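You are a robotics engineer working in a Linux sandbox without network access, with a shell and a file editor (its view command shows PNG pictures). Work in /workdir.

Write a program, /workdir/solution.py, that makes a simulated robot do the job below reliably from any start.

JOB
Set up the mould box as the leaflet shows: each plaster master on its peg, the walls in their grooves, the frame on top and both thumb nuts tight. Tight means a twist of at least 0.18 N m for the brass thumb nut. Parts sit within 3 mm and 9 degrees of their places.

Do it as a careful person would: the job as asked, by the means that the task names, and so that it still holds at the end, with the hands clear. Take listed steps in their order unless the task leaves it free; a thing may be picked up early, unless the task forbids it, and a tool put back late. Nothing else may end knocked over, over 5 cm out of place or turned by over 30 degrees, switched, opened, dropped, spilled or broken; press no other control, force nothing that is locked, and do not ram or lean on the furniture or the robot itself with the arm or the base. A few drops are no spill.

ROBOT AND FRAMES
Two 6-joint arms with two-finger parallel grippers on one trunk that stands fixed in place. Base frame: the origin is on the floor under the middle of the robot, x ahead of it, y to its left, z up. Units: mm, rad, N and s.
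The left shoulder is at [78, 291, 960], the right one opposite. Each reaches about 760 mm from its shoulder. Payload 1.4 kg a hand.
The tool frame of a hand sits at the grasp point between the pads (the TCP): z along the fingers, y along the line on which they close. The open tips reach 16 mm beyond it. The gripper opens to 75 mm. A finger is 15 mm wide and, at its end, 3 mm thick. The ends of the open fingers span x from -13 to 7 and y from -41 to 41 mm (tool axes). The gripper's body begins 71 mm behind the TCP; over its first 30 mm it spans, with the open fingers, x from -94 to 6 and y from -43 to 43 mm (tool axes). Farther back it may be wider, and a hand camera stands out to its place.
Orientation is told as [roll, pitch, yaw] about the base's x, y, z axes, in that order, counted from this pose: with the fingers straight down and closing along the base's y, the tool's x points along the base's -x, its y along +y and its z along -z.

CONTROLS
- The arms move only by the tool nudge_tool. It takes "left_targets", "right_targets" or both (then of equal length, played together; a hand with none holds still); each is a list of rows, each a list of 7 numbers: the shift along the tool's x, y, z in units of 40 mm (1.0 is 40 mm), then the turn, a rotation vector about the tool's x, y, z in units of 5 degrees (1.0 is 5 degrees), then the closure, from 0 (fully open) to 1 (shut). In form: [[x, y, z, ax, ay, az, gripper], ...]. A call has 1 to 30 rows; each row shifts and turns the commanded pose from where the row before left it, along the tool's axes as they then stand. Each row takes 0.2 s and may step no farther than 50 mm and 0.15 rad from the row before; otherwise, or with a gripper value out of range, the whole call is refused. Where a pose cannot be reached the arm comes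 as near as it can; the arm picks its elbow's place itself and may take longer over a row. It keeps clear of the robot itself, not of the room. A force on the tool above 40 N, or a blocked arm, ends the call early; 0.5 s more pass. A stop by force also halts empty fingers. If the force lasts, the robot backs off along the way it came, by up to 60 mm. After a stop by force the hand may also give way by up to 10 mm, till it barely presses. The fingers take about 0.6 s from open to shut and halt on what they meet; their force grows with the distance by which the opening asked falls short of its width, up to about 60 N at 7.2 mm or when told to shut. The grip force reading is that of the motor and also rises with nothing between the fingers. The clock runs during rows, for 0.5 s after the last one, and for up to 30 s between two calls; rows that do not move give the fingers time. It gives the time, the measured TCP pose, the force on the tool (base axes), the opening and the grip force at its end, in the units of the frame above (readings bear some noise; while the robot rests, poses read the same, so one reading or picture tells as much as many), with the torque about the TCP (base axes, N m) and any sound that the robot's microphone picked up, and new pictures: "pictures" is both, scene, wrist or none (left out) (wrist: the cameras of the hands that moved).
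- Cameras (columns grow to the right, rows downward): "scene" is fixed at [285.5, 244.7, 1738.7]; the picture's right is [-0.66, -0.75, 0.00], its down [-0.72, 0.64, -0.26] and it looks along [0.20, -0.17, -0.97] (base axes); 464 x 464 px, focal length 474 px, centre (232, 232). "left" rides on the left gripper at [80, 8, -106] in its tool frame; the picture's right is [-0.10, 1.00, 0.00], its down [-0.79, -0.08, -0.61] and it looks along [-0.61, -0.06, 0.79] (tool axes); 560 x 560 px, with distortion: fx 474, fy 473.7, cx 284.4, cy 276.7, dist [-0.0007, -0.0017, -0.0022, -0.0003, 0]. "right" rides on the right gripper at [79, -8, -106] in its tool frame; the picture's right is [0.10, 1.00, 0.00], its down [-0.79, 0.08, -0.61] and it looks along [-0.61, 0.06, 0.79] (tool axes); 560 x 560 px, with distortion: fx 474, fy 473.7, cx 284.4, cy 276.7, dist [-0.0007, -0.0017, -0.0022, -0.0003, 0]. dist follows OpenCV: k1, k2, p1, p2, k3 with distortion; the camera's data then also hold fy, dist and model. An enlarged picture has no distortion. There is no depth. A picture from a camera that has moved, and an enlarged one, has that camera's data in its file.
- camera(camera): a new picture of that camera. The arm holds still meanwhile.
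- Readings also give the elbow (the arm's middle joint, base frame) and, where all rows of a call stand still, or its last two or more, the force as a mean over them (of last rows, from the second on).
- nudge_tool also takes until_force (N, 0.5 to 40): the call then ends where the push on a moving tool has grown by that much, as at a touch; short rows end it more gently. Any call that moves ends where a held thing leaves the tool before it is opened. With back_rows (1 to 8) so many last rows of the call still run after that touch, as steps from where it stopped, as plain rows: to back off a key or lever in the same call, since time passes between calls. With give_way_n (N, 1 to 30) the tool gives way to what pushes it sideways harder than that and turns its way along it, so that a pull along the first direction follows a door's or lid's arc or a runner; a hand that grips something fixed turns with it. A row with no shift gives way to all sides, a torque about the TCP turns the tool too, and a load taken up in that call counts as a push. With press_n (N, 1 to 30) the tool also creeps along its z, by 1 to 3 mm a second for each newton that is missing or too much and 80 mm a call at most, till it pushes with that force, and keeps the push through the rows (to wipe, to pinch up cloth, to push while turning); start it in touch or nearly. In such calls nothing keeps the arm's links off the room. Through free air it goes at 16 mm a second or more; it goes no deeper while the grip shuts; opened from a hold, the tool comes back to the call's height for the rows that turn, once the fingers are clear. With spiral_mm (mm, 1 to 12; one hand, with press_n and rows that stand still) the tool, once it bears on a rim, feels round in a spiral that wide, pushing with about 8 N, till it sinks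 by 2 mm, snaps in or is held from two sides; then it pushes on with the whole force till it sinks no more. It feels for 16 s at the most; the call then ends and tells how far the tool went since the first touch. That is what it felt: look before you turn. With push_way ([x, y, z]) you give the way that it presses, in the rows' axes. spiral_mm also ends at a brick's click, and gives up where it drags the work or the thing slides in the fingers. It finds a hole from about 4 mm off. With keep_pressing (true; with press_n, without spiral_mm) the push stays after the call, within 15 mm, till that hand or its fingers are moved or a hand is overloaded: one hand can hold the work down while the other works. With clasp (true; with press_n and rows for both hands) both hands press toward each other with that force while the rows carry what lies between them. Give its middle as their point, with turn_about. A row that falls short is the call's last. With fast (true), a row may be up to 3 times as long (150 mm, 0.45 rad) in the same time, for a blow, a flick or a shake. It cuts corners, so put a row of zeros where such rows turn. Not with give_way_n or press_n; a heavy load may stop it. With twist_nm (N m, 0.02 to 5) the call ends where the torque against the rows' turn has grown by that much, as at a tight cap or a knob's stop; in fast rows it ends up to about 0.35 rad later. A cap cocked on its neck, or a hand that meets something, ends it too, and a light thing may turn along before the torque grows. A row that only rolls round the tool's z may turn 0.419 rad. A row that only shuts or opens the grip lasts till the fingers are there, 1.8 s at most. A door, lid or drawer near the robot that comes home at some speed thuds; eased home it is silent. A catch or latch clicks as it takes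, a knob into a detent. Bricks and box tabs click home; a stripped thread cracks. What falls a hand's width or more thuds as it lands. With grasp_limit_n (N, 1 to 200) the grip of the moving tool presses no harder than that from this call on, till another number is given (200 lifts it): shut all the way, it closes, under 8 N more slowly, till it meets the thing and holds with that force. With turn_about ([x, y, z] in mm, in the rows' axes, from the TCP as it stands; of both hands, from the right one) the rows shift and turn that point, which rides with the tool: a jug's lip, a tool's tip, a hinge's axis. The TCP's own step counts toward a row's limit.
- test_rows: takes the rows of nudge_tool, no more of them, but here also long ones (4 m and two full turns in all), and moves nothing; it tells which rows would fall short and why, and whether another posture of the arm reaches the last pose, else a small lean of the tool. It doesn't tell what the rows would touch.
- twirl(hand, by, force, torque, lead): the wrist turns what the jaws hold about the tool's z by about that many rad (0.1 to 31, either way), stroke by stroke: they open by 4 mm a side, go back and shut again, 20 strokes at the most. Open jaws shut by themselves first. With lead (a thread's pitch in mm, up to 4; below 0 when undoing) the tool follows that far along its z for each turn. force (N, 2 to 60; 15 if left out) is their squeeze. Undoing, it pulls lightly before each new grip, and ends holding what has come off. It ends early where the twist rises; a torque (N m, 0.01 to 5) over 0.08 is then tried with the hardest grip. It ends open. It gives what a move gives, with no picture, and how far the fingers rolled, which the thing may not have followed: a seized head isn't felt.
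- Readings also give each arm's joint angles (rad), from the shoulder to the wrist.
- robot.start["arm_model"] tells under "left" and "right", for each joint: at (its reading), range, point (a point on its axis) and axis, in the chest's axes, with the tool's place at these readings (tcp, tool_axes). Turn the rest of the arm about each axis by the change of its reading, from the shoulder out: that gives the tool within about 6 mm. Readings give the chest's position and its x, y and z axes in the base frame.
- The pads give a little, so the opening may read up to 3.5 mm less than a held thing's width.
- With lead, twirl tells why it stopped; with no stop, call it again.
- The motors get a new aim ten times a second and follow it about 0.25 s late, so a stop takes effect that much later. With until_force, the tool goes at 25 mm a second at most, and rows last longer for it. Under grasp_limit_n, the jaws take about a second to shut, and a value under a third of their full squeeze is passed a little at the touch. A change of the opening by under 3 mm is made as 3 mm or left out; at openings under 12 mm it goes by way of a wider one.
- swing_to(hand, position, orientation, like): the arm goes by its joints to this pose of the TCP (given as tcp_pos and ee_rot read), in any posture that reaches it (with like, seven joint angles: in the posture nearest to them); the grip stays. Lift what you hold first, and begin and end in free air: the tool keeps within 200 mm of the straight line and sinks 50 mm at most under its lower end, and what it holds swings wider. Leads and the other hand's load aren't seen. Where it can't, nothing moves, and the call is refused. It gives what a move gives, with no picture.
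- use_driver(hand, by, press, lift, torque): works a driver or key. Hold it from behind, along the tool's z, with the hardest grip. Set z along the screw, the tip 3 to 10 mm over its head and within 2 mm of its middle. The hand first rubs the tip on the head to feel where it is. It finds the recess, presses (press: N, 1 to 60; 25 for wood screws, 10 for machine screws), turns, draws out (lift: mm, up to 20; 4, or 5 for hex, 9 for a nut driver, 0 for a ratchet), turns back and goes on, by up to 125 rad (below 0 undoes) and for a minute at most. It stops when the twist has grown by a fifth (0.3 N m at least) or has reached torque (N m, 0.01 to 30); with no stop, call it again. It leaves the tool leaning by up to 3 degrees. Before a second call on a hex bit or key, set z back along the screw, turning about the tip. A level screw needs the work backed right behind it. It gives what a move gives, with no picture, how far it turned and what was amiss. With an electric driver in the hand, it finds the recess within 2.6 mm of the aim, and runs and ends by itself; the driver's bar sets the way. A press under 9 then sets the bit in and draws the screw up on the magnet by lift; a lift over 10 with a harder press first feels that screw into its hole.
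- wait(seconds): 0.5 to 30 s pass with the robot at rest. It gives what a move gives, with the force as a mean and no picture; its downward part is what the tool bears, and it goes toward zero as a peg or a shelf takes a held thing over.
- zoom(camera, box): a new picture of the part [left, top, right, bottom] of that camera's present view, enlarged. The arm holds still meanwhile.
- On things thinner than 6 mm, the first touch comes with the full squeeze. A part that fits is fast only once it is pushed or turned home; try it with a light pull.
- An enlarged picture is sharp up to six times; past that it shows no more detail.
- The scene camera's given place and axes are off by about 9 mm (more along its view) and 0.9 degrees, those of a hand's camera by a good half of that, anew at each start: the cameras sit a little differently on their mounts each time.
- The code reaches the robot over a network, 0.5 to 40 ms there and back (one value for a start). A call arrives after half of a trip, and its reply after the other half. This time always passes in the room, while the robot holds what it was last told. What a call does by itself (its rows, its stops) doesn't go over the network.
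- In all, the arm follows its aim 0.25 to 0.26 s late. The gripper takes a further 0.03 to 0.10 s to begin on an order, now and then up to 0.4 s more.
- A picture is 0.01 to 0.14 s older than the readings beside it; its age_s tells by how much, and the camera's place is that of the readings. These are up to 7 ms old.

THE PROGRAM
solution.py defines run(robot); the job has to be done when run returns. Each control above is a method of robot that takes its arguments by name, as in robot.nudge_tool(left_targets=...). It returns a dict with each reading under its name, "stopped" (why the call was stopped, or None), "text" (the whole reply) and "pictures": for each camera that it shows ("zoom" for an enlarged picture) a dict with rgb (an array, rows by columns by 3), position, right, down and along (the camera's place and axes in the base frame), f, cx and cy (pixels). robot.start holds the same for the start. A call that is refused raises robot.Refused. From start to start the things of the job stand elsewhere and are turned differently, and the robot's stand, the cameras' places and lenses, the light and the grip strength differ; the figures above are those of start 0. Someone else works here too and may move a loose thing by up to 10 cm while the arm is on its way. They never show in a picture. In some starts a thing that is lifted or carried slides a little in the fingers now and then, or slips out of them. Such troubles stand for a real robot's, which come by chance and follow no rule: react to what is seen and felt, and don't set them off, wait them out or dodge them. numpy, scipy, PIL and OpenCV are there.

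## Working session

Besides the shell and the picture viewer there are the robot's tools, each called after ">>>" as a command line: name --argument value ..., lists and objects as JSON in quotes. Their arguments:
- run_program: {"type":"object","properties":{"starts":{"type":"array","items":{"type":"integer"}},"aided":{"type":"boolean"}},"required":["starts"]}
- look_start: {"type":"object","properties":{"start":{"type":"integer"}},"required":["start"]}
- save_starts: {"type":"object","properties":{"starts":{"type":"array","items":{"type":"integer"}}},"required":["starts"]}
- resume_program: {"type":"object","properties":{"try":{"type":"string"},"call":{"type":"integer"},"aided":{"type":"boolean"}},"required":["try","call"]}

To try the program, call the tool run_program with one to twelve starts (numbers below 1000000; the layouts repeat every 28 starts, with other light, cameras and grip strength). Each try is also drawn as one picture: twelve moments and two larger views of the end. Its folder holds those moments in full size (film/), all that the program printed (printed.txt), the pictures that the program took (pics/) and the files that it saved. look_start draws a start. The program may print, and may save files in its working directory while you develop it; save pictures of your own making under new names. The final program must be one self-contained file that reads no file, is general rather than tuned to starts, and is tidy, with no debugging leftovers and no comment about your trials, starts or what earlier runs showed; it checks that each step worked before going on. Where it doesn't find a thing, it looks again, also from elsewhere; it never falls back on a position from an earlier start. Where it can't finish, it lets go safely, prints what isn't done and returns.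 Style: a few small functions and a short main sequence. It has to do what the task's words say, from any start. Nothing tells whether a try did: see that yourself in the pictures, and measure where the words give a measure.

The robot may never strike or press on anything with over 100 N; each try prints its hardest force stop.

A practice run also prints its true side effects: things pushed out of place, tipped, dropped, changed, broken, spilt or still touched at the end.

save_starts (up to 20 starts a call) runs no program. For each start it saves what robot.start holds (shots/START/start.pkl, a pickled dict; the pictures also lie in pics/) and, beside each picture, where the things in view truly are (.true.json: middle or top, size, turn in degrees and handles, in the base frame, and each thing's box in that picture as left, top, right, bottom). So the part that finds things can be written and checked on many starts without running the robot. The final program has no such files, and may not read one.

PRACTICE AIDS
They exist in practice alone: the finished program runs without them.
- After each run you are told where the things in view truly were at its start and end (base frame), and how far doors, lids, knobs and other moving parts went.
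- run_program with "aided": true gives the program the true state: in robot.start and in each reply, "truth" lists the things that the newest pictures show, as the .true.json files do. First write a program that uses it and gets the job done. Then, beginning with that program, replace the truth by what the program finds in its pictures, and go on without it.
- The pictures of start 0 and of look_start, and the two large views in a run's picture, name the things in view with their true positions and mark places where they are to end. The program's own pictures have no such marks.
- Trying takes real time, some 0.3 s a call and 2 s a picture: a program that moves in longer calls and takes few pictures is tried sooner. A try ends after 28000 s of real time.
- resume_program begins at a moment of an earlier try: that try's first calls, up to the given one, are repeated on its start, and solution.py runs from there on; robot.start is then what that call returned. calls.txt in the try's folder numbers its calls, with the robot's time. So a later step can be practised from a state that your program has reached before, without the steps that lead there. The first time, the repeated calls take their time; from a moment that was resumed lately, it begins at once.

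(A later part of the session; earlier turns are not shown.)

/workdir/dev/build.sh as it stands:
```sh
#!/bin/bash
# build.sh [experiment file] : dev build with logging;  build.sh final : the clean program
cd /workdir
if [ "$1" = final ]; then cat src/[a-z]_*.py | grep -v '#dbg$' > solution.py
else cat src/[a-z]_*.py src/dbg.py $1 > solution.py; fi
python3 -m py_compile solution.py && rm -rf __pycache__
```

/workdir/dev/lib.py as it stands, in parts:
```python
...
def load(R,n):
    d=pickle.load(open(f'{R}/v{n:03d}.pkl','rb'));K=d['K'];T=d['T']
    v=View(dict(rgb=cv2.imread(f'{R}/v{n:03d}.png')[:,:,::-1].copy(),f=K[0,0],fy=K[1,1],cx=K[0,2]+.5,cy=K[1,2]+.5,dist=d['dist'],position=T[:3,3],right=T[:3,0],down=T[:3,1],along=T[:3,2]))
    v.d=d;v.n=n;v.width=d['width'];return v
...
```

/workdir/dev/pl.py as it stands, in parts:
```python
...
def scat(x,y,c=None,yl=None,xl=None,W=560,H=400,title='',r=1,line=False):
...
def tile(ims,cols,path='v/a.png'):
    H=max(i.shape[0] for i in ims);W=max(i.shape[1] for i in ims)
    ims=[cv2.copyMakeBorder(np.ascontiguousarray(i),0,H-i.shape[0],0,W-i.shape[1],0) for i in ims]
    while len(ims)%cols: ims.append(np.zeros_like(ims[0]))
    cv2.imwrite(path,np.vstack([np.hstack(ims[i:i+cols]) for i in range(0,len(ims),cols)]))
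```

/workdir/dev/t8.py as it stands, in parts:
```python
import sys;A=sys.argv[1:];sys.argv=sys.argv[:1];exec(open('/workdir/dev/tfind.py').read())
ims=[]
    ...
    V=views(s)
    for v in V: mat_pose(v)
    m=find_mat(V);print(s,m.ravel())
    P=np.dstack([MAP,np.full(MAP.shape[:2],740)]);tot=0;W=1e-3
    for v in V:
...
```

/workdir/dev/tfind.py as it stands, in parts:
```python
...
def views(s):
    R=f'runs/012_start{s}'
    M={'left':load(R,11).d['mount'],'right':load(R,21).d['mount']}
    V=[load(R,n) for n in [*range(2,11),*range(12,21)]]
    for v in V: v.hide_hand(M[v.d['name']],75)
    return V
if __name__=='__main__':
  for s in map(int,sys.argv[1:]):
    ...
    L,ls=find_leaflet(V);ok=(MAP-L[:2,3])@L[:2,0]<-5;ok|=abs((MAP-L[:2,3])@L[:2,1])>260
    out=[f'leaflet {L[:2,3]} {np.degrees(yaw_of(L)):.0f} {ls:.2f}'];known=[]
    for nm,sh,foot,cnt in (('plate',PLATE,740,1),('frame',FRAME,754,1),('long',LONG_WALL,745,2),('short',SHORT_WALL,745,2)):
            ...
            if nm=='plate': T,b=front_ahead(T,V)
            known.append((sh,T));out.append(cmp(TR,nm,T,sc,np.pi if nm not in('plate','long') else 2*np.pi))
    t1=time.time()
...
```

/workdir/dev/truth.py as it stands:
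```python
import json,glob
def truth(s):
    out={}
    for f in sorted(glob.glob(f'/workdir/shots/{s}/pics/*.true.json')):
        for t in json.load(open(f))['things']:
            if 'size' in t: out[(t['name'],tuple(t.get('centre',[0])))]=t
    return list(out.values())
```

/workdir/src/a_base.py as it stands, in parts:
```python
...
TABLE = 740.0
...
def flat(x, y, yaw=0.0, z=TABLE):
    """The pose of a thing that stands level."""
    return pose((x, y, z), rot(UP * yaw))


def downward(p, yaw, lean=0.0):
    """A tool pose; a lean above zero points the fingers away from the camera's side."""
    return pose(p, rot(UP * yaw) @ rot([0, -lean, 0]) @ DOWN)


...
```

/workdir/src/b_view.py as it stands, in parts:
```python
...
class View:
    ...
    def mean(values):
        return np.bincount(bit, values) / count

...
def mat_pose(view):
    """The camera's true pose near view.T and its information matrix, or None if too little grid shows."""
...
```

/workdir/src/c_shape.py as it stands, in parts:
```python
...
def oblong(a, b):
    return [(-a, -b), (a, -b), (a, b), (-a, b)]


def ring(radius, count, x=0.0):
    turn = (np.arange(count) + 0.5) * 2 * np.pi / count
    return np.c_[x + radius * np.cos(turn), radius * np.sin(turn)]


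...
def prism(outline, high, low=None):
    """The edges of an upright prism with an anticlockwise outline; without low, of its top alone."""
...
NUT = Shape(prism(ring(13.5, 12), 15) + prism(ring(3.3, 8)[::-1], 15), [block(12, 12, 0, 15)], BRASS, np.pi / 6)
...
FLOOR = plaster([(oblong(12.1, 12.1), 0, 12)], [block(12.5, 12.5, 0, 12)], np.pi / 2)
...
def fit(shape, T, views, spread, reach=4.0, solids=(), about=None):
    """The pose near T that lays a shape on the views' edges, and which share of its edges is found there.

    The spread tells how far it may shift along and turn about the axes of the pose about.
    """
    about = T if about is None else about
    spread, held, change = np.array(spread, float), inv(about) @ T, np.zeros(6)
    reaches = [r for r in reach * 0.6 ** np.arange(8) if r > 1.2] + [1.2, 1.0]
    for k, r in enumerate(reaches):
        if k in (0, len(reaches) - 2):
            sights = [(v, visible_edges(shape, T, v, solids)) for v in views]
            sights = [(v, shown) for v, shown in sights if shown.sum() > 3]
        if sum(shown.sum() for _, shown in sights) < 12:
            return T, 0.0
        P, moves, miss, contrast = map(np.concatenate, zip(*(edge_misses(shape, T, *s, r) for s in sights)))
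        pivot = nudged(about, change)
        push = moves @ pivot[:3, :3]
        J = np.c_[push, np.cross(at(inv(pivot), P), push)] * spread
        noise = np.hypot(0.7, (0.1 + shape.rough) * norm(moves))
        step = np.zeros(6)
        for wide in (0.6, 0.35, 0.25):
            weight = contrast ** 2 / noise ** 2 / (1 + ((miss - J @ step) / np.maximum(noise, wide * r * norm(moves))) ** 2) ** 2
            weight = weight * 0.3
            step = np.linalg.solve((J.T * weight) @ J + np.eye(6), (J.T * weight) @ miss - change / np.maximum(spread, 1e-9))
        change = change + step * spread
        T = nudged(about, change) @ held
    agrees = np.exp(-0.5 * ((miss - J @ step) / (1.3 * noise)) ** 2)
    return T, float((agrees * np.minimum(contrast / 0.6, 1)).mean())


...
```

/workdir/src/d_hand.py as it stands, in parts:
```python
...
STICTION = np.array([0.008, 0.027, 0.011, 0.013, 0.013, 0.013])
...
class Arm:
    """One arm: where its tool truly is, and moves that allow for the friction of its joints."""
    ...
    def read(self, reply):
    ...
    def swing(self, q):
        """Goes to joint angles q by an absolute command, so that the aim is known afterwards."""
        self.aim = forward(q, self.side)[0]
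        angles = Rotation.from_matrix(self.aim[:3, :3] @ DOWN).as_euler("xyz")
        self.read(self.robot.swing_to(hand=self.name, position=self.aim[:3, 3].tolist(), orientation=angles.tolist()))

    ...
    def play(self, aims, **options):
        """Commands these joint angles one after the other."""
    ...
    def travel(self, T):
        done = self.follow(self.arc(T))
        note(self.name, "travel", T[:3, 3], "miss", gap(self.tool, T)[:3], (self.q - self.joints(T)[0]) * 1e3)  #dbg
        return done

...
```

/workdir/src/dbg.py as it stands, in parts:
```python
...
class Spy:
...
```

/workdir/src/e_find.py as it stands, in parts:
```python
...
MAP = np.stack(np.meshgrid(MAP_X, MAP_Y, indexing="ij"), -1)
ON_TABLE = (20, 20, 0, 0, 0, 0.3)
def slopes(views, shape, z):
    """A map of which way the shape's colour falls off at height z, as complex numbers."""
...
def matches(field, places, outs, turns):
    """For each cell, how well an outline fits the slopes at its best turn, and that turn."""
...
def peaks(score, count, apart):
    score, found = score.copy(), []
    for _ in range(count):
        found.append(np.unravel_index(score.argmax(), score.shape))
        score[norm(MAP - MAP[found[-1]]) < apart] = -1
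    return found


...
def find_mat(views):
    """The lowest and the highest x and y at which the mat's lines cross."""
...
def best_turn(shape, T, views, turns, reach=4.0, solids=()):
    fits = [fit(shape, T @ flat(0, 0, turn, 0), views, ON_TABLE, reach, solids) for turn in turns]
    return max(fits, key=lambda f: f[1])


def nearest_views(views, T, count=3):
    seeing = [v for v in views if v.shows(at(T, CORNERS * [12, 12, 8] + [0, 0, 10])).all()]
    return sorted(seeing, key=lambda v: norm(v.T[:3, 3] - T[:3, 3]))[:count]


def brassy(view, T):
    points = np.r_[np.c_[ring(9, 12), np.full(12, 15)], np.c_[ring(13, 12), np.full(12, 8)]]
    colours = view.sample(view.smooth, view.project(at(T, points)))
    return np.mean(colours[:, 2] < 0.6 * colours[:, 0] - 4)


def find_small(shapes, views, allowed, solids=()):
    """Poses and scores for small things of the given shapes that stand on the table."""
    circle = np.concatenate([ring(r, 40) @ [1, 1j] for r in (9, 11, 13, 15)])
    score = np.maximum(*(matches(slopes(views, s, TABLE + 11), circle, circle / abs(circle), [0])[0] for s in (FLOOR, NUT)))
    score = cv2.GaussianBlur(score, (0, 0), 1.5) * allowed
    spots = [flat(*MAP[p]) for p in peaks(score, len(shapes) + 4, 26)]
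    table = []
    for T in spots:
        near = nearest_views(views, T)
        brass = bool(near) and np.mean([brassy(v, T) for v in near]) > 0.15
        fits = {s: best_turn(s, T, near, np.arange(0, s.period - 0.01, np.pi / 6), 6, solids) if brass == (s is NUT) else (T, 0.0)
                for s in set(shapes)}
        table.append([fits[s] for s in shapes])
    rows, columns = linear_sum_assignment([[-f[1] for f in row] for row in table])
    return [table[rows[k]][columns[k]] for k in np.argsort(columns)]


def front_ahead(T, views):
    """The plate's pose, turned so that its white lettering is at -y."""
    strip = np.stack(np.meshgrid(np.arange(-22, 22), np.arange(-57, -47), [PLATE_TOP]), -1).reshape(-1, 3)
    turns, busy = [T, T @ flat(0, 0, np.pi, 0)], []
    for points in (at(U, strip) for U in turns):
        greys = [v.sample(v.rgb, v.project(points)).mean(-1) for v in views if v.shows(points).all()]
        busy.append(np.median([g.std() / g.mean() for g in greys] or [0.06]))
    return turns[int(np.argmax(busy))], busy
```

View /workdir/v/a.png

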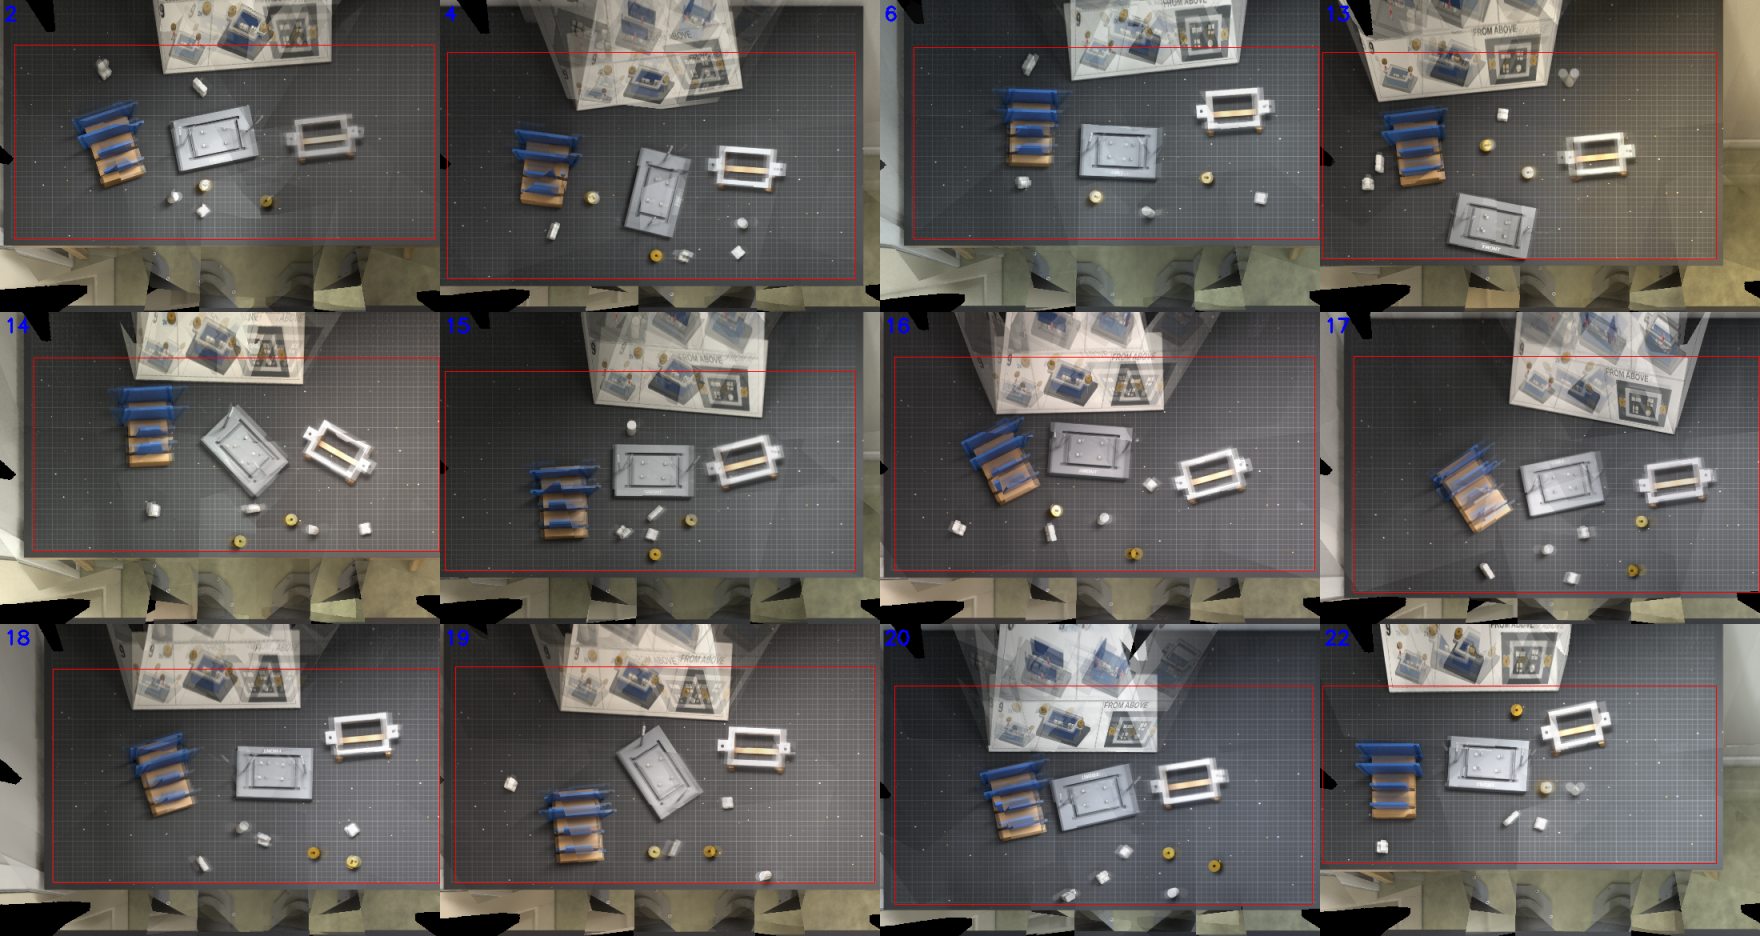

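```bash
cd /workdir; python3 - <<'EOF'
p='src/e_find.py';s=open(p).read()
a=s.index('def find_small');b=s.index('def front_ahead')
s=s[:a]+'''def find_small(shapes, views, allowed, solids=()):
    """Poses and scores for small things of the given shapes that stand on the table."""
    circle = np.concatenate([ring(r, 40) @ [1, 1j] for r in (9, 11, 13, 15)])
    oval = np.concatenate([np.array(prism(oblong(12 + r, r), 0))[:, (0, 2)] @ [1, 1j, 0] for r in (6, 8, 10)])
    grey, yellow = (slopes(views, shape, TABLE + 11) for shape in (FLOOR, NUT))
    scores = [matches(field, circle, circle / abs(circle), [0])[0] for field in (grey, yellow)]
    scores.append(matches(grey, *oval.T, np.arange(0, np.pi, 0.2))[0])
    score = cv2.GaussianBlur(np.max(scores, axis=0), (0, 0), 1.5) * allowed
    table = []
    for T in (flat(*MAP[p]) for p in peaks(score, len(shapes) + 3, 26)):
        near = nearest_views(views, T)
        brass = bool(near) and np.mean([brassy(v, T) for v in near]) > 0.15
        fits = {s: best_turn(s, T, near, np.arange(0, s.period - 0.01, np.pi / 6), 6, solids) for s in set(shapes)}
        table.append([(fits[s][0], fits[s][1] * (1 if brass == (s is NUT) else 0.7)) for s in shapes])
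    rows, columns = linear_sum_assignment([[-f[1] for f in row] for row in table])
    return [table[rows[k]][columns[k]] for k in np.argsort(columns)]


'''+s[b:]
open(p,'w').write(s)
p='src/c_shape.py';s=open(p).read()
s=s.replace("return T, float((agrees * np.minimum(contrast / 0.6, 1)).mean())","return T, float((agrees * np.minimum(contrast / 0.6, 1)).sum() / max(len(P), 35))")
open(p,'w').write(s)
p='dev/tfind.py';s=open(p).read()
s=s.replace("    return V\n","    for v in V: mat_pose(v)\n    return V\n")
s=s.replace("    out=[f'leaflet","    m=find_mat(V);ok&=((MAP>m[0]-5)&(MAP<m[1]+[100,5])).all(2)\n    out=[f'leaflet")
s=s.replace("            known.append((sh,T));","            if nm=='long': out.append(str([round(fit(sh,T@flat(0,0,a,0),nearest_views(V,T),ON_TABLE,2)[1],2) for a in (0,np.pi)]))\n            known.append((sh,T));")
open(p,'w').write(s)
EOF
export OMP_NUM_THREADS=1; python3 dev/tfind.py 2 4 6 13 14 15 > /tmp/a.txt & python3 dev/tfind.py 16 17 18 19 20 22 > /tmp/b.txt; wait; cat /tmp/a.txt /tmp/b.txt | cut -d'|' -f4,6,10-
```

```text
 [0.89, 0.94] | [0.84, 0.97] | block 0,-1,-2 s0.89 | step 1,0,-1 s0.84 | column -0,-0,2 s0.82 | floor 0,0,1 s0.80 | nut -1,-1,-8 s0.75 | nut -0,-0,9 s0.74 11s 10s
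 [0.73, 0.74] | [0.66, 0.67] | block -2,1,-0 s0.94 | step!! 293,391,-161 s0.77 | column -1,1,11 s0.69 | floor -1,1,-1 s0.81 | nut -1,1,-15 s0.66 | nut -2,1,1 s0.53 10s 9s
 [0.5, 0.49] | [0.82, 0.88] | block 0,-1,1 s0.92 | step 0,-1,2 s0.81 | column 1,-1,4 s0.62 | floor 1,-1,-0 s0.85 | nut 0,-1,10 s0.62 | nut 0,-1,-10 s0.75 9s 8s
 [0.55, 0.55] | [0.57, 0.6] | block -0,1,1 s0.89 | step -0,2,0 s0.85 | column 0,1,3 s0.81 | floor -1,2,0 s0.86 | nut -1,2,-1 s0.64 | nut -1,2,-7 s0.42 10s 10s
 [0.81, 0.89] | [0.74, 0.8] | block 1,-1,-1 s0.85 | step 1,-1,1 s0.83 | column 0,-1,-12 s0.64 | floor 0,-1,0 s0.90 | nut -0,-0,13 s0.65 | nut -0,-1,-15 s0.73 9s 8s
 [0.69, 0.71] | [0.6, 0.65] | block -0,0,0 s0.86 | step -1,2,3 s0.74 | column -0,0,8 s0.80 | floor -0,1,-0 s0.77 | nut -1,1,13 s0.77 | nut -1,1,-4 s0.67 10s 8s
 [0.6, 0.66] | [0.58, 0.6] | block -0,1,-1 s0.87 | step -0,0,0 s0.84 | column -1,-1,10 s0.66 | floor -1,-0,1 s0.86 | nut -0,1,-11 s0.77 | nut -1,-0,-11 s0.68 12s 8s
 [0.86, 0.93] | [0.79, 0.83] | block -1,-1,-0 s0.82 | step -1,-0,0 s0.79 | column -1,-2,-5 s0.67 | floor -1,-1,0 s0.82 | nut -2,-1,-11 s0.74 | nut -2,-1,13 s0.72 7s 9s
 [0.85, 0.9] | [0.61, 0.62] | block -0,-2,0 s0.90 | step -1,-2,1 s0.73 | column -1,-2,9 s0.68 | floor -0,-2,1 s0.90 | nut -1,-2,1 s0.73 | nut -2,-2,6 s0.64 10s 10s
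 [0.86, 0.94] | [0.87, 0.92] | block -1,-1,-1 s0.80 | step 0,0,-1 s0.85 | column 0,-0,13 s0.64 | floor -0,-0,-2 s0.81 | nut -1,-0,14 s0.72 | nut -0,1,10 s0.63 9s 8s
 [0.75, 0.75] | [0.87, 0.92] | block -1,-0,-1 s0.85 | step -1,0,-1 s0.77 | column -0,-1,6 s0.72 | floor -1,-0,-0 s0.81 | nut -1,-1,-5 s0.76 | nut -2,-0,-9 s0.64 8s 9s
 [0.81, 0.84] | [0.77, 0.78] | block 0,1,-0 s0.86 | step 0,1,-1 s0.83 | column 0,2,-9 s0.64 | floor 0,2,-0 s0.79 | nut -0,2,14 s0.78 | nut -1,2,6 s0.65 9s 9s
```

```bash
cd /workdir; cat > dev/e7.py <<'EOF'
def run(robot):
    robot=Spy(robot);L,R=Arm(robot,'left'),Arm(robot,'right')
    for a in (L,R): a.swing(a.q)
    R.travel(downward((240,-380,960),0));D=[]
    for p,yaw in (((400,40,870),-1.57),((330,120,870),0.0)):
        L.travel(downward(p,yaw));q0=L.q.copy();rec=[]
        ks=[*range(1,13),12,12,12,*range(10,-5,-2),*range(-5,-13,-1),-12,-12,-12,0,0,0]
        for k in ks:
            c=q0+k*0.15*STICTION;L.play([c]);rec.append(np.r_[robot.t,c-q0,L.q-q0])
        D.append(np.array(rec))
    pickle.dump(D,open('D.pkl','wb'))
EOF
dev/build.sh dev/e7.py
```

```text
(no output)
```

>>> run_program --starts '[0,6]' --aided true

```text
start 0: the program ran to its end; ended at 67 s after 79 calls; force stops 0; side effects: none; picture: runs/013_start0/film.png
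truly, at the start (base frame, mm): grooved mould plate middle [491.0, 125.0, 776.0], turned 0.0 degrees; wall block master middle [362.0, 300.0, 749.0], turned -133.0 degrees; double step master middle [347.0, 221.0, 751.0], turned -102.0 degrees; fluted column master middle [447.0, -43.0, 752.0], turned -168.0 degrees; floor square master middle [385.0, -92.0, 746.0], turned -52.0 degrees; long mould wall middle [581.0, 339.0, 767.0], turned -75.0 degrees; short mould wall middle [500.0, 318.0, 767.0], turned -75.0 degrees; long mould wall middle [540.0, 328.0, 767.0], turned -75.0 degrees; short mould wall middle [459.0, 307.0, 767.0], turned -75.0 degrees; clamping frame middle [510.0, -210.0, 757.0], turned -66.0 degrees; brass thumb nut middle [364.0, 26.0, 747.0], turned -3.0 degrees; brass thumb nut middle [513.0, -44.0, 747.0], turned 148.0 degrees; slotted parts holder middle [520.0, 323.0, 749.0], turned -75.0 degrees; ribbed parts rest middle [510.0, -210.0, 747.0], turned -66.0 degrees
truly, at the end (base frame, mm): grooved mould plate middle [491.0, 125.0, 776.0], turned 0.0 degrees; wall block master middle [362.0, 300.0, 749.0], turned -133.0 degrees; double step master middle [347.0, 221.0, 751.0], turned -102.0 degrees; fluted column master middle [447.0, -43.0, 752.0], turned -168.0 degrees; floor square master middle [385.0, -92.0, 746.0], turned -52.0 degrees; long mould wall middle [581.0, 339.0, 767.0], turned -75.0 degrees; short mould wall middle [500.0, 318.0, 767.0], turned -75.0 degrees; long mould wall middle [540.0, 328.0, 767.0], turned -75.0 degrees; short mould wall middle [459.0, 307.0, 767.0], turned -75.0 degrees; clamping frame middle [510.0, -210.0, 757.0], turned -66.0 degrees; brass thumb nut middle [364.0, 26.0, 747.0], turned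 -3.0 degrees; brass thumb nut middle [513.0, -44.0, 747.0], turned 148.0 degrees; slotted parts holder middle [520.0, 323.0, 749.0], turned -75.0 degrees; ribbed parts rest middle [510.0, -210.0, 747.0], turned -66.0 degrees

start 6: the program ran to its end; ended at 66 s after 79 calls; force stops 0; side effects: none; picture: runs/013_start6/film.png
truly, at the start (base frame, mm): grooved mould plate middle [525.0, 28.0, 776.0], turned -92.0 degrees; wall block master middle [737.0, 250.0, 749.0], turned 149.0 degrees; double step master middle [451.0, 269.0, 751.0], turned 92.0 degrees; fluted column master middle [376.0, -52.0, 752.0], turned -73.0 degrees; floor square master middle [412.0, -328.0, 746.0], turned -100.0 degrees; long mould wall middle [642.0, 247.0, 767.0], turned -92.0 degrees; short mould wall middle [558.0, 250.0, 767.0], turned -92.0 degrees; long mould wall middle [600.0, 249.0, 767.0], turned -92.0 degrees; short mould wall middle [516.0, 251.0, 767.0], turned -92.0 degrees; clamping frame middle [624.0, -260.0, 757.0], turned -86.0 degrees; brass thumb nut middle [460.0, -199.0, 747.0], turned 10.0 degrees; brass thumb nut middle [413.0, 91.0, 747.0], turned -36.0 degrees; door lever middle [189.0, 622.0, 1021.0], turned to -0.0 degrees (shut 0.0, open 40.0); door middle [-100.0, 622.0, 999.0], turned to 0.0 degrees (shut 0.0, open 100.0); ribbed parts rest middle [624.0, -260.0, 747.0], turned -86.0 degrees; slotted parts holder middle [579.0, 249.0, 749.0], turned -92.0 degrees
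truly, at the end (base frame, mm): grooved mould plate middle [525.0, 28.0, 776.0], turned -92.0 degrees; wall block master middle [737.0, 250.0, 749.0], turned 149.0 degrees; double step master middle [451.0, 269.0, 751.0], turned 92.0 degrees; fluted column master middle [376.0, -52.0, 752.0], turned -73.0 degrees; floor square master middle [412.0, -328.0, 746.0], turned -100.0 degrees; long mould wall middle [642.0, 247.0, 767.0], turned -92.0 degrees; short mould wall middle [558.0, 250.0, 767.0], turned -92.0 degrees; long mould wall middle [600.0, 249.0, 767.0], turned -92.0 degrees; short mould wall middle [516.0, 251.0, 767.0], turned -92.0 degrees; clamping frame middle [624.0, -260.0, 757.0], turned -86.0 degrees; brass thumb nut middle [460.0, -199.0, 747.0], turned 10.0 degrees; brass thumb nut middle [413.0, 91.0, 747.0], turned -36.0 degrees; slotted parts holder middle [579.0, 249.0, 749.0], turned -92.0 degrees
truly, parts that move: door lever turns from 0 (shut) to 40 (open) degrees: -0 at the start, -0 to -0 on the way, -0 at the end; door turns from 0 (shut) to 100 (open) degrees: 0 at the start, 0 to 0 on the way, 0 at the end
```

```bash
cd /workdir; cat > dev/t9.py <<'EOF'
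exec(open('/workdir/dev/lib.py').read())
ims=[]
for s in (0,6):
    for d in pickle.load(open(f'runs/013_start{s}/D.pkl','rb')):
        for j in range(6): ims.append(scat(d[:,1+j]*1e3,d[:,7+j]*1e3,d[:,0],W=320,H=240,r=2,line=True,title=f's{s} j{j}'))
tile(ims,6)
EOF
python3 dev/t9.py
```

```text
(no output)
```

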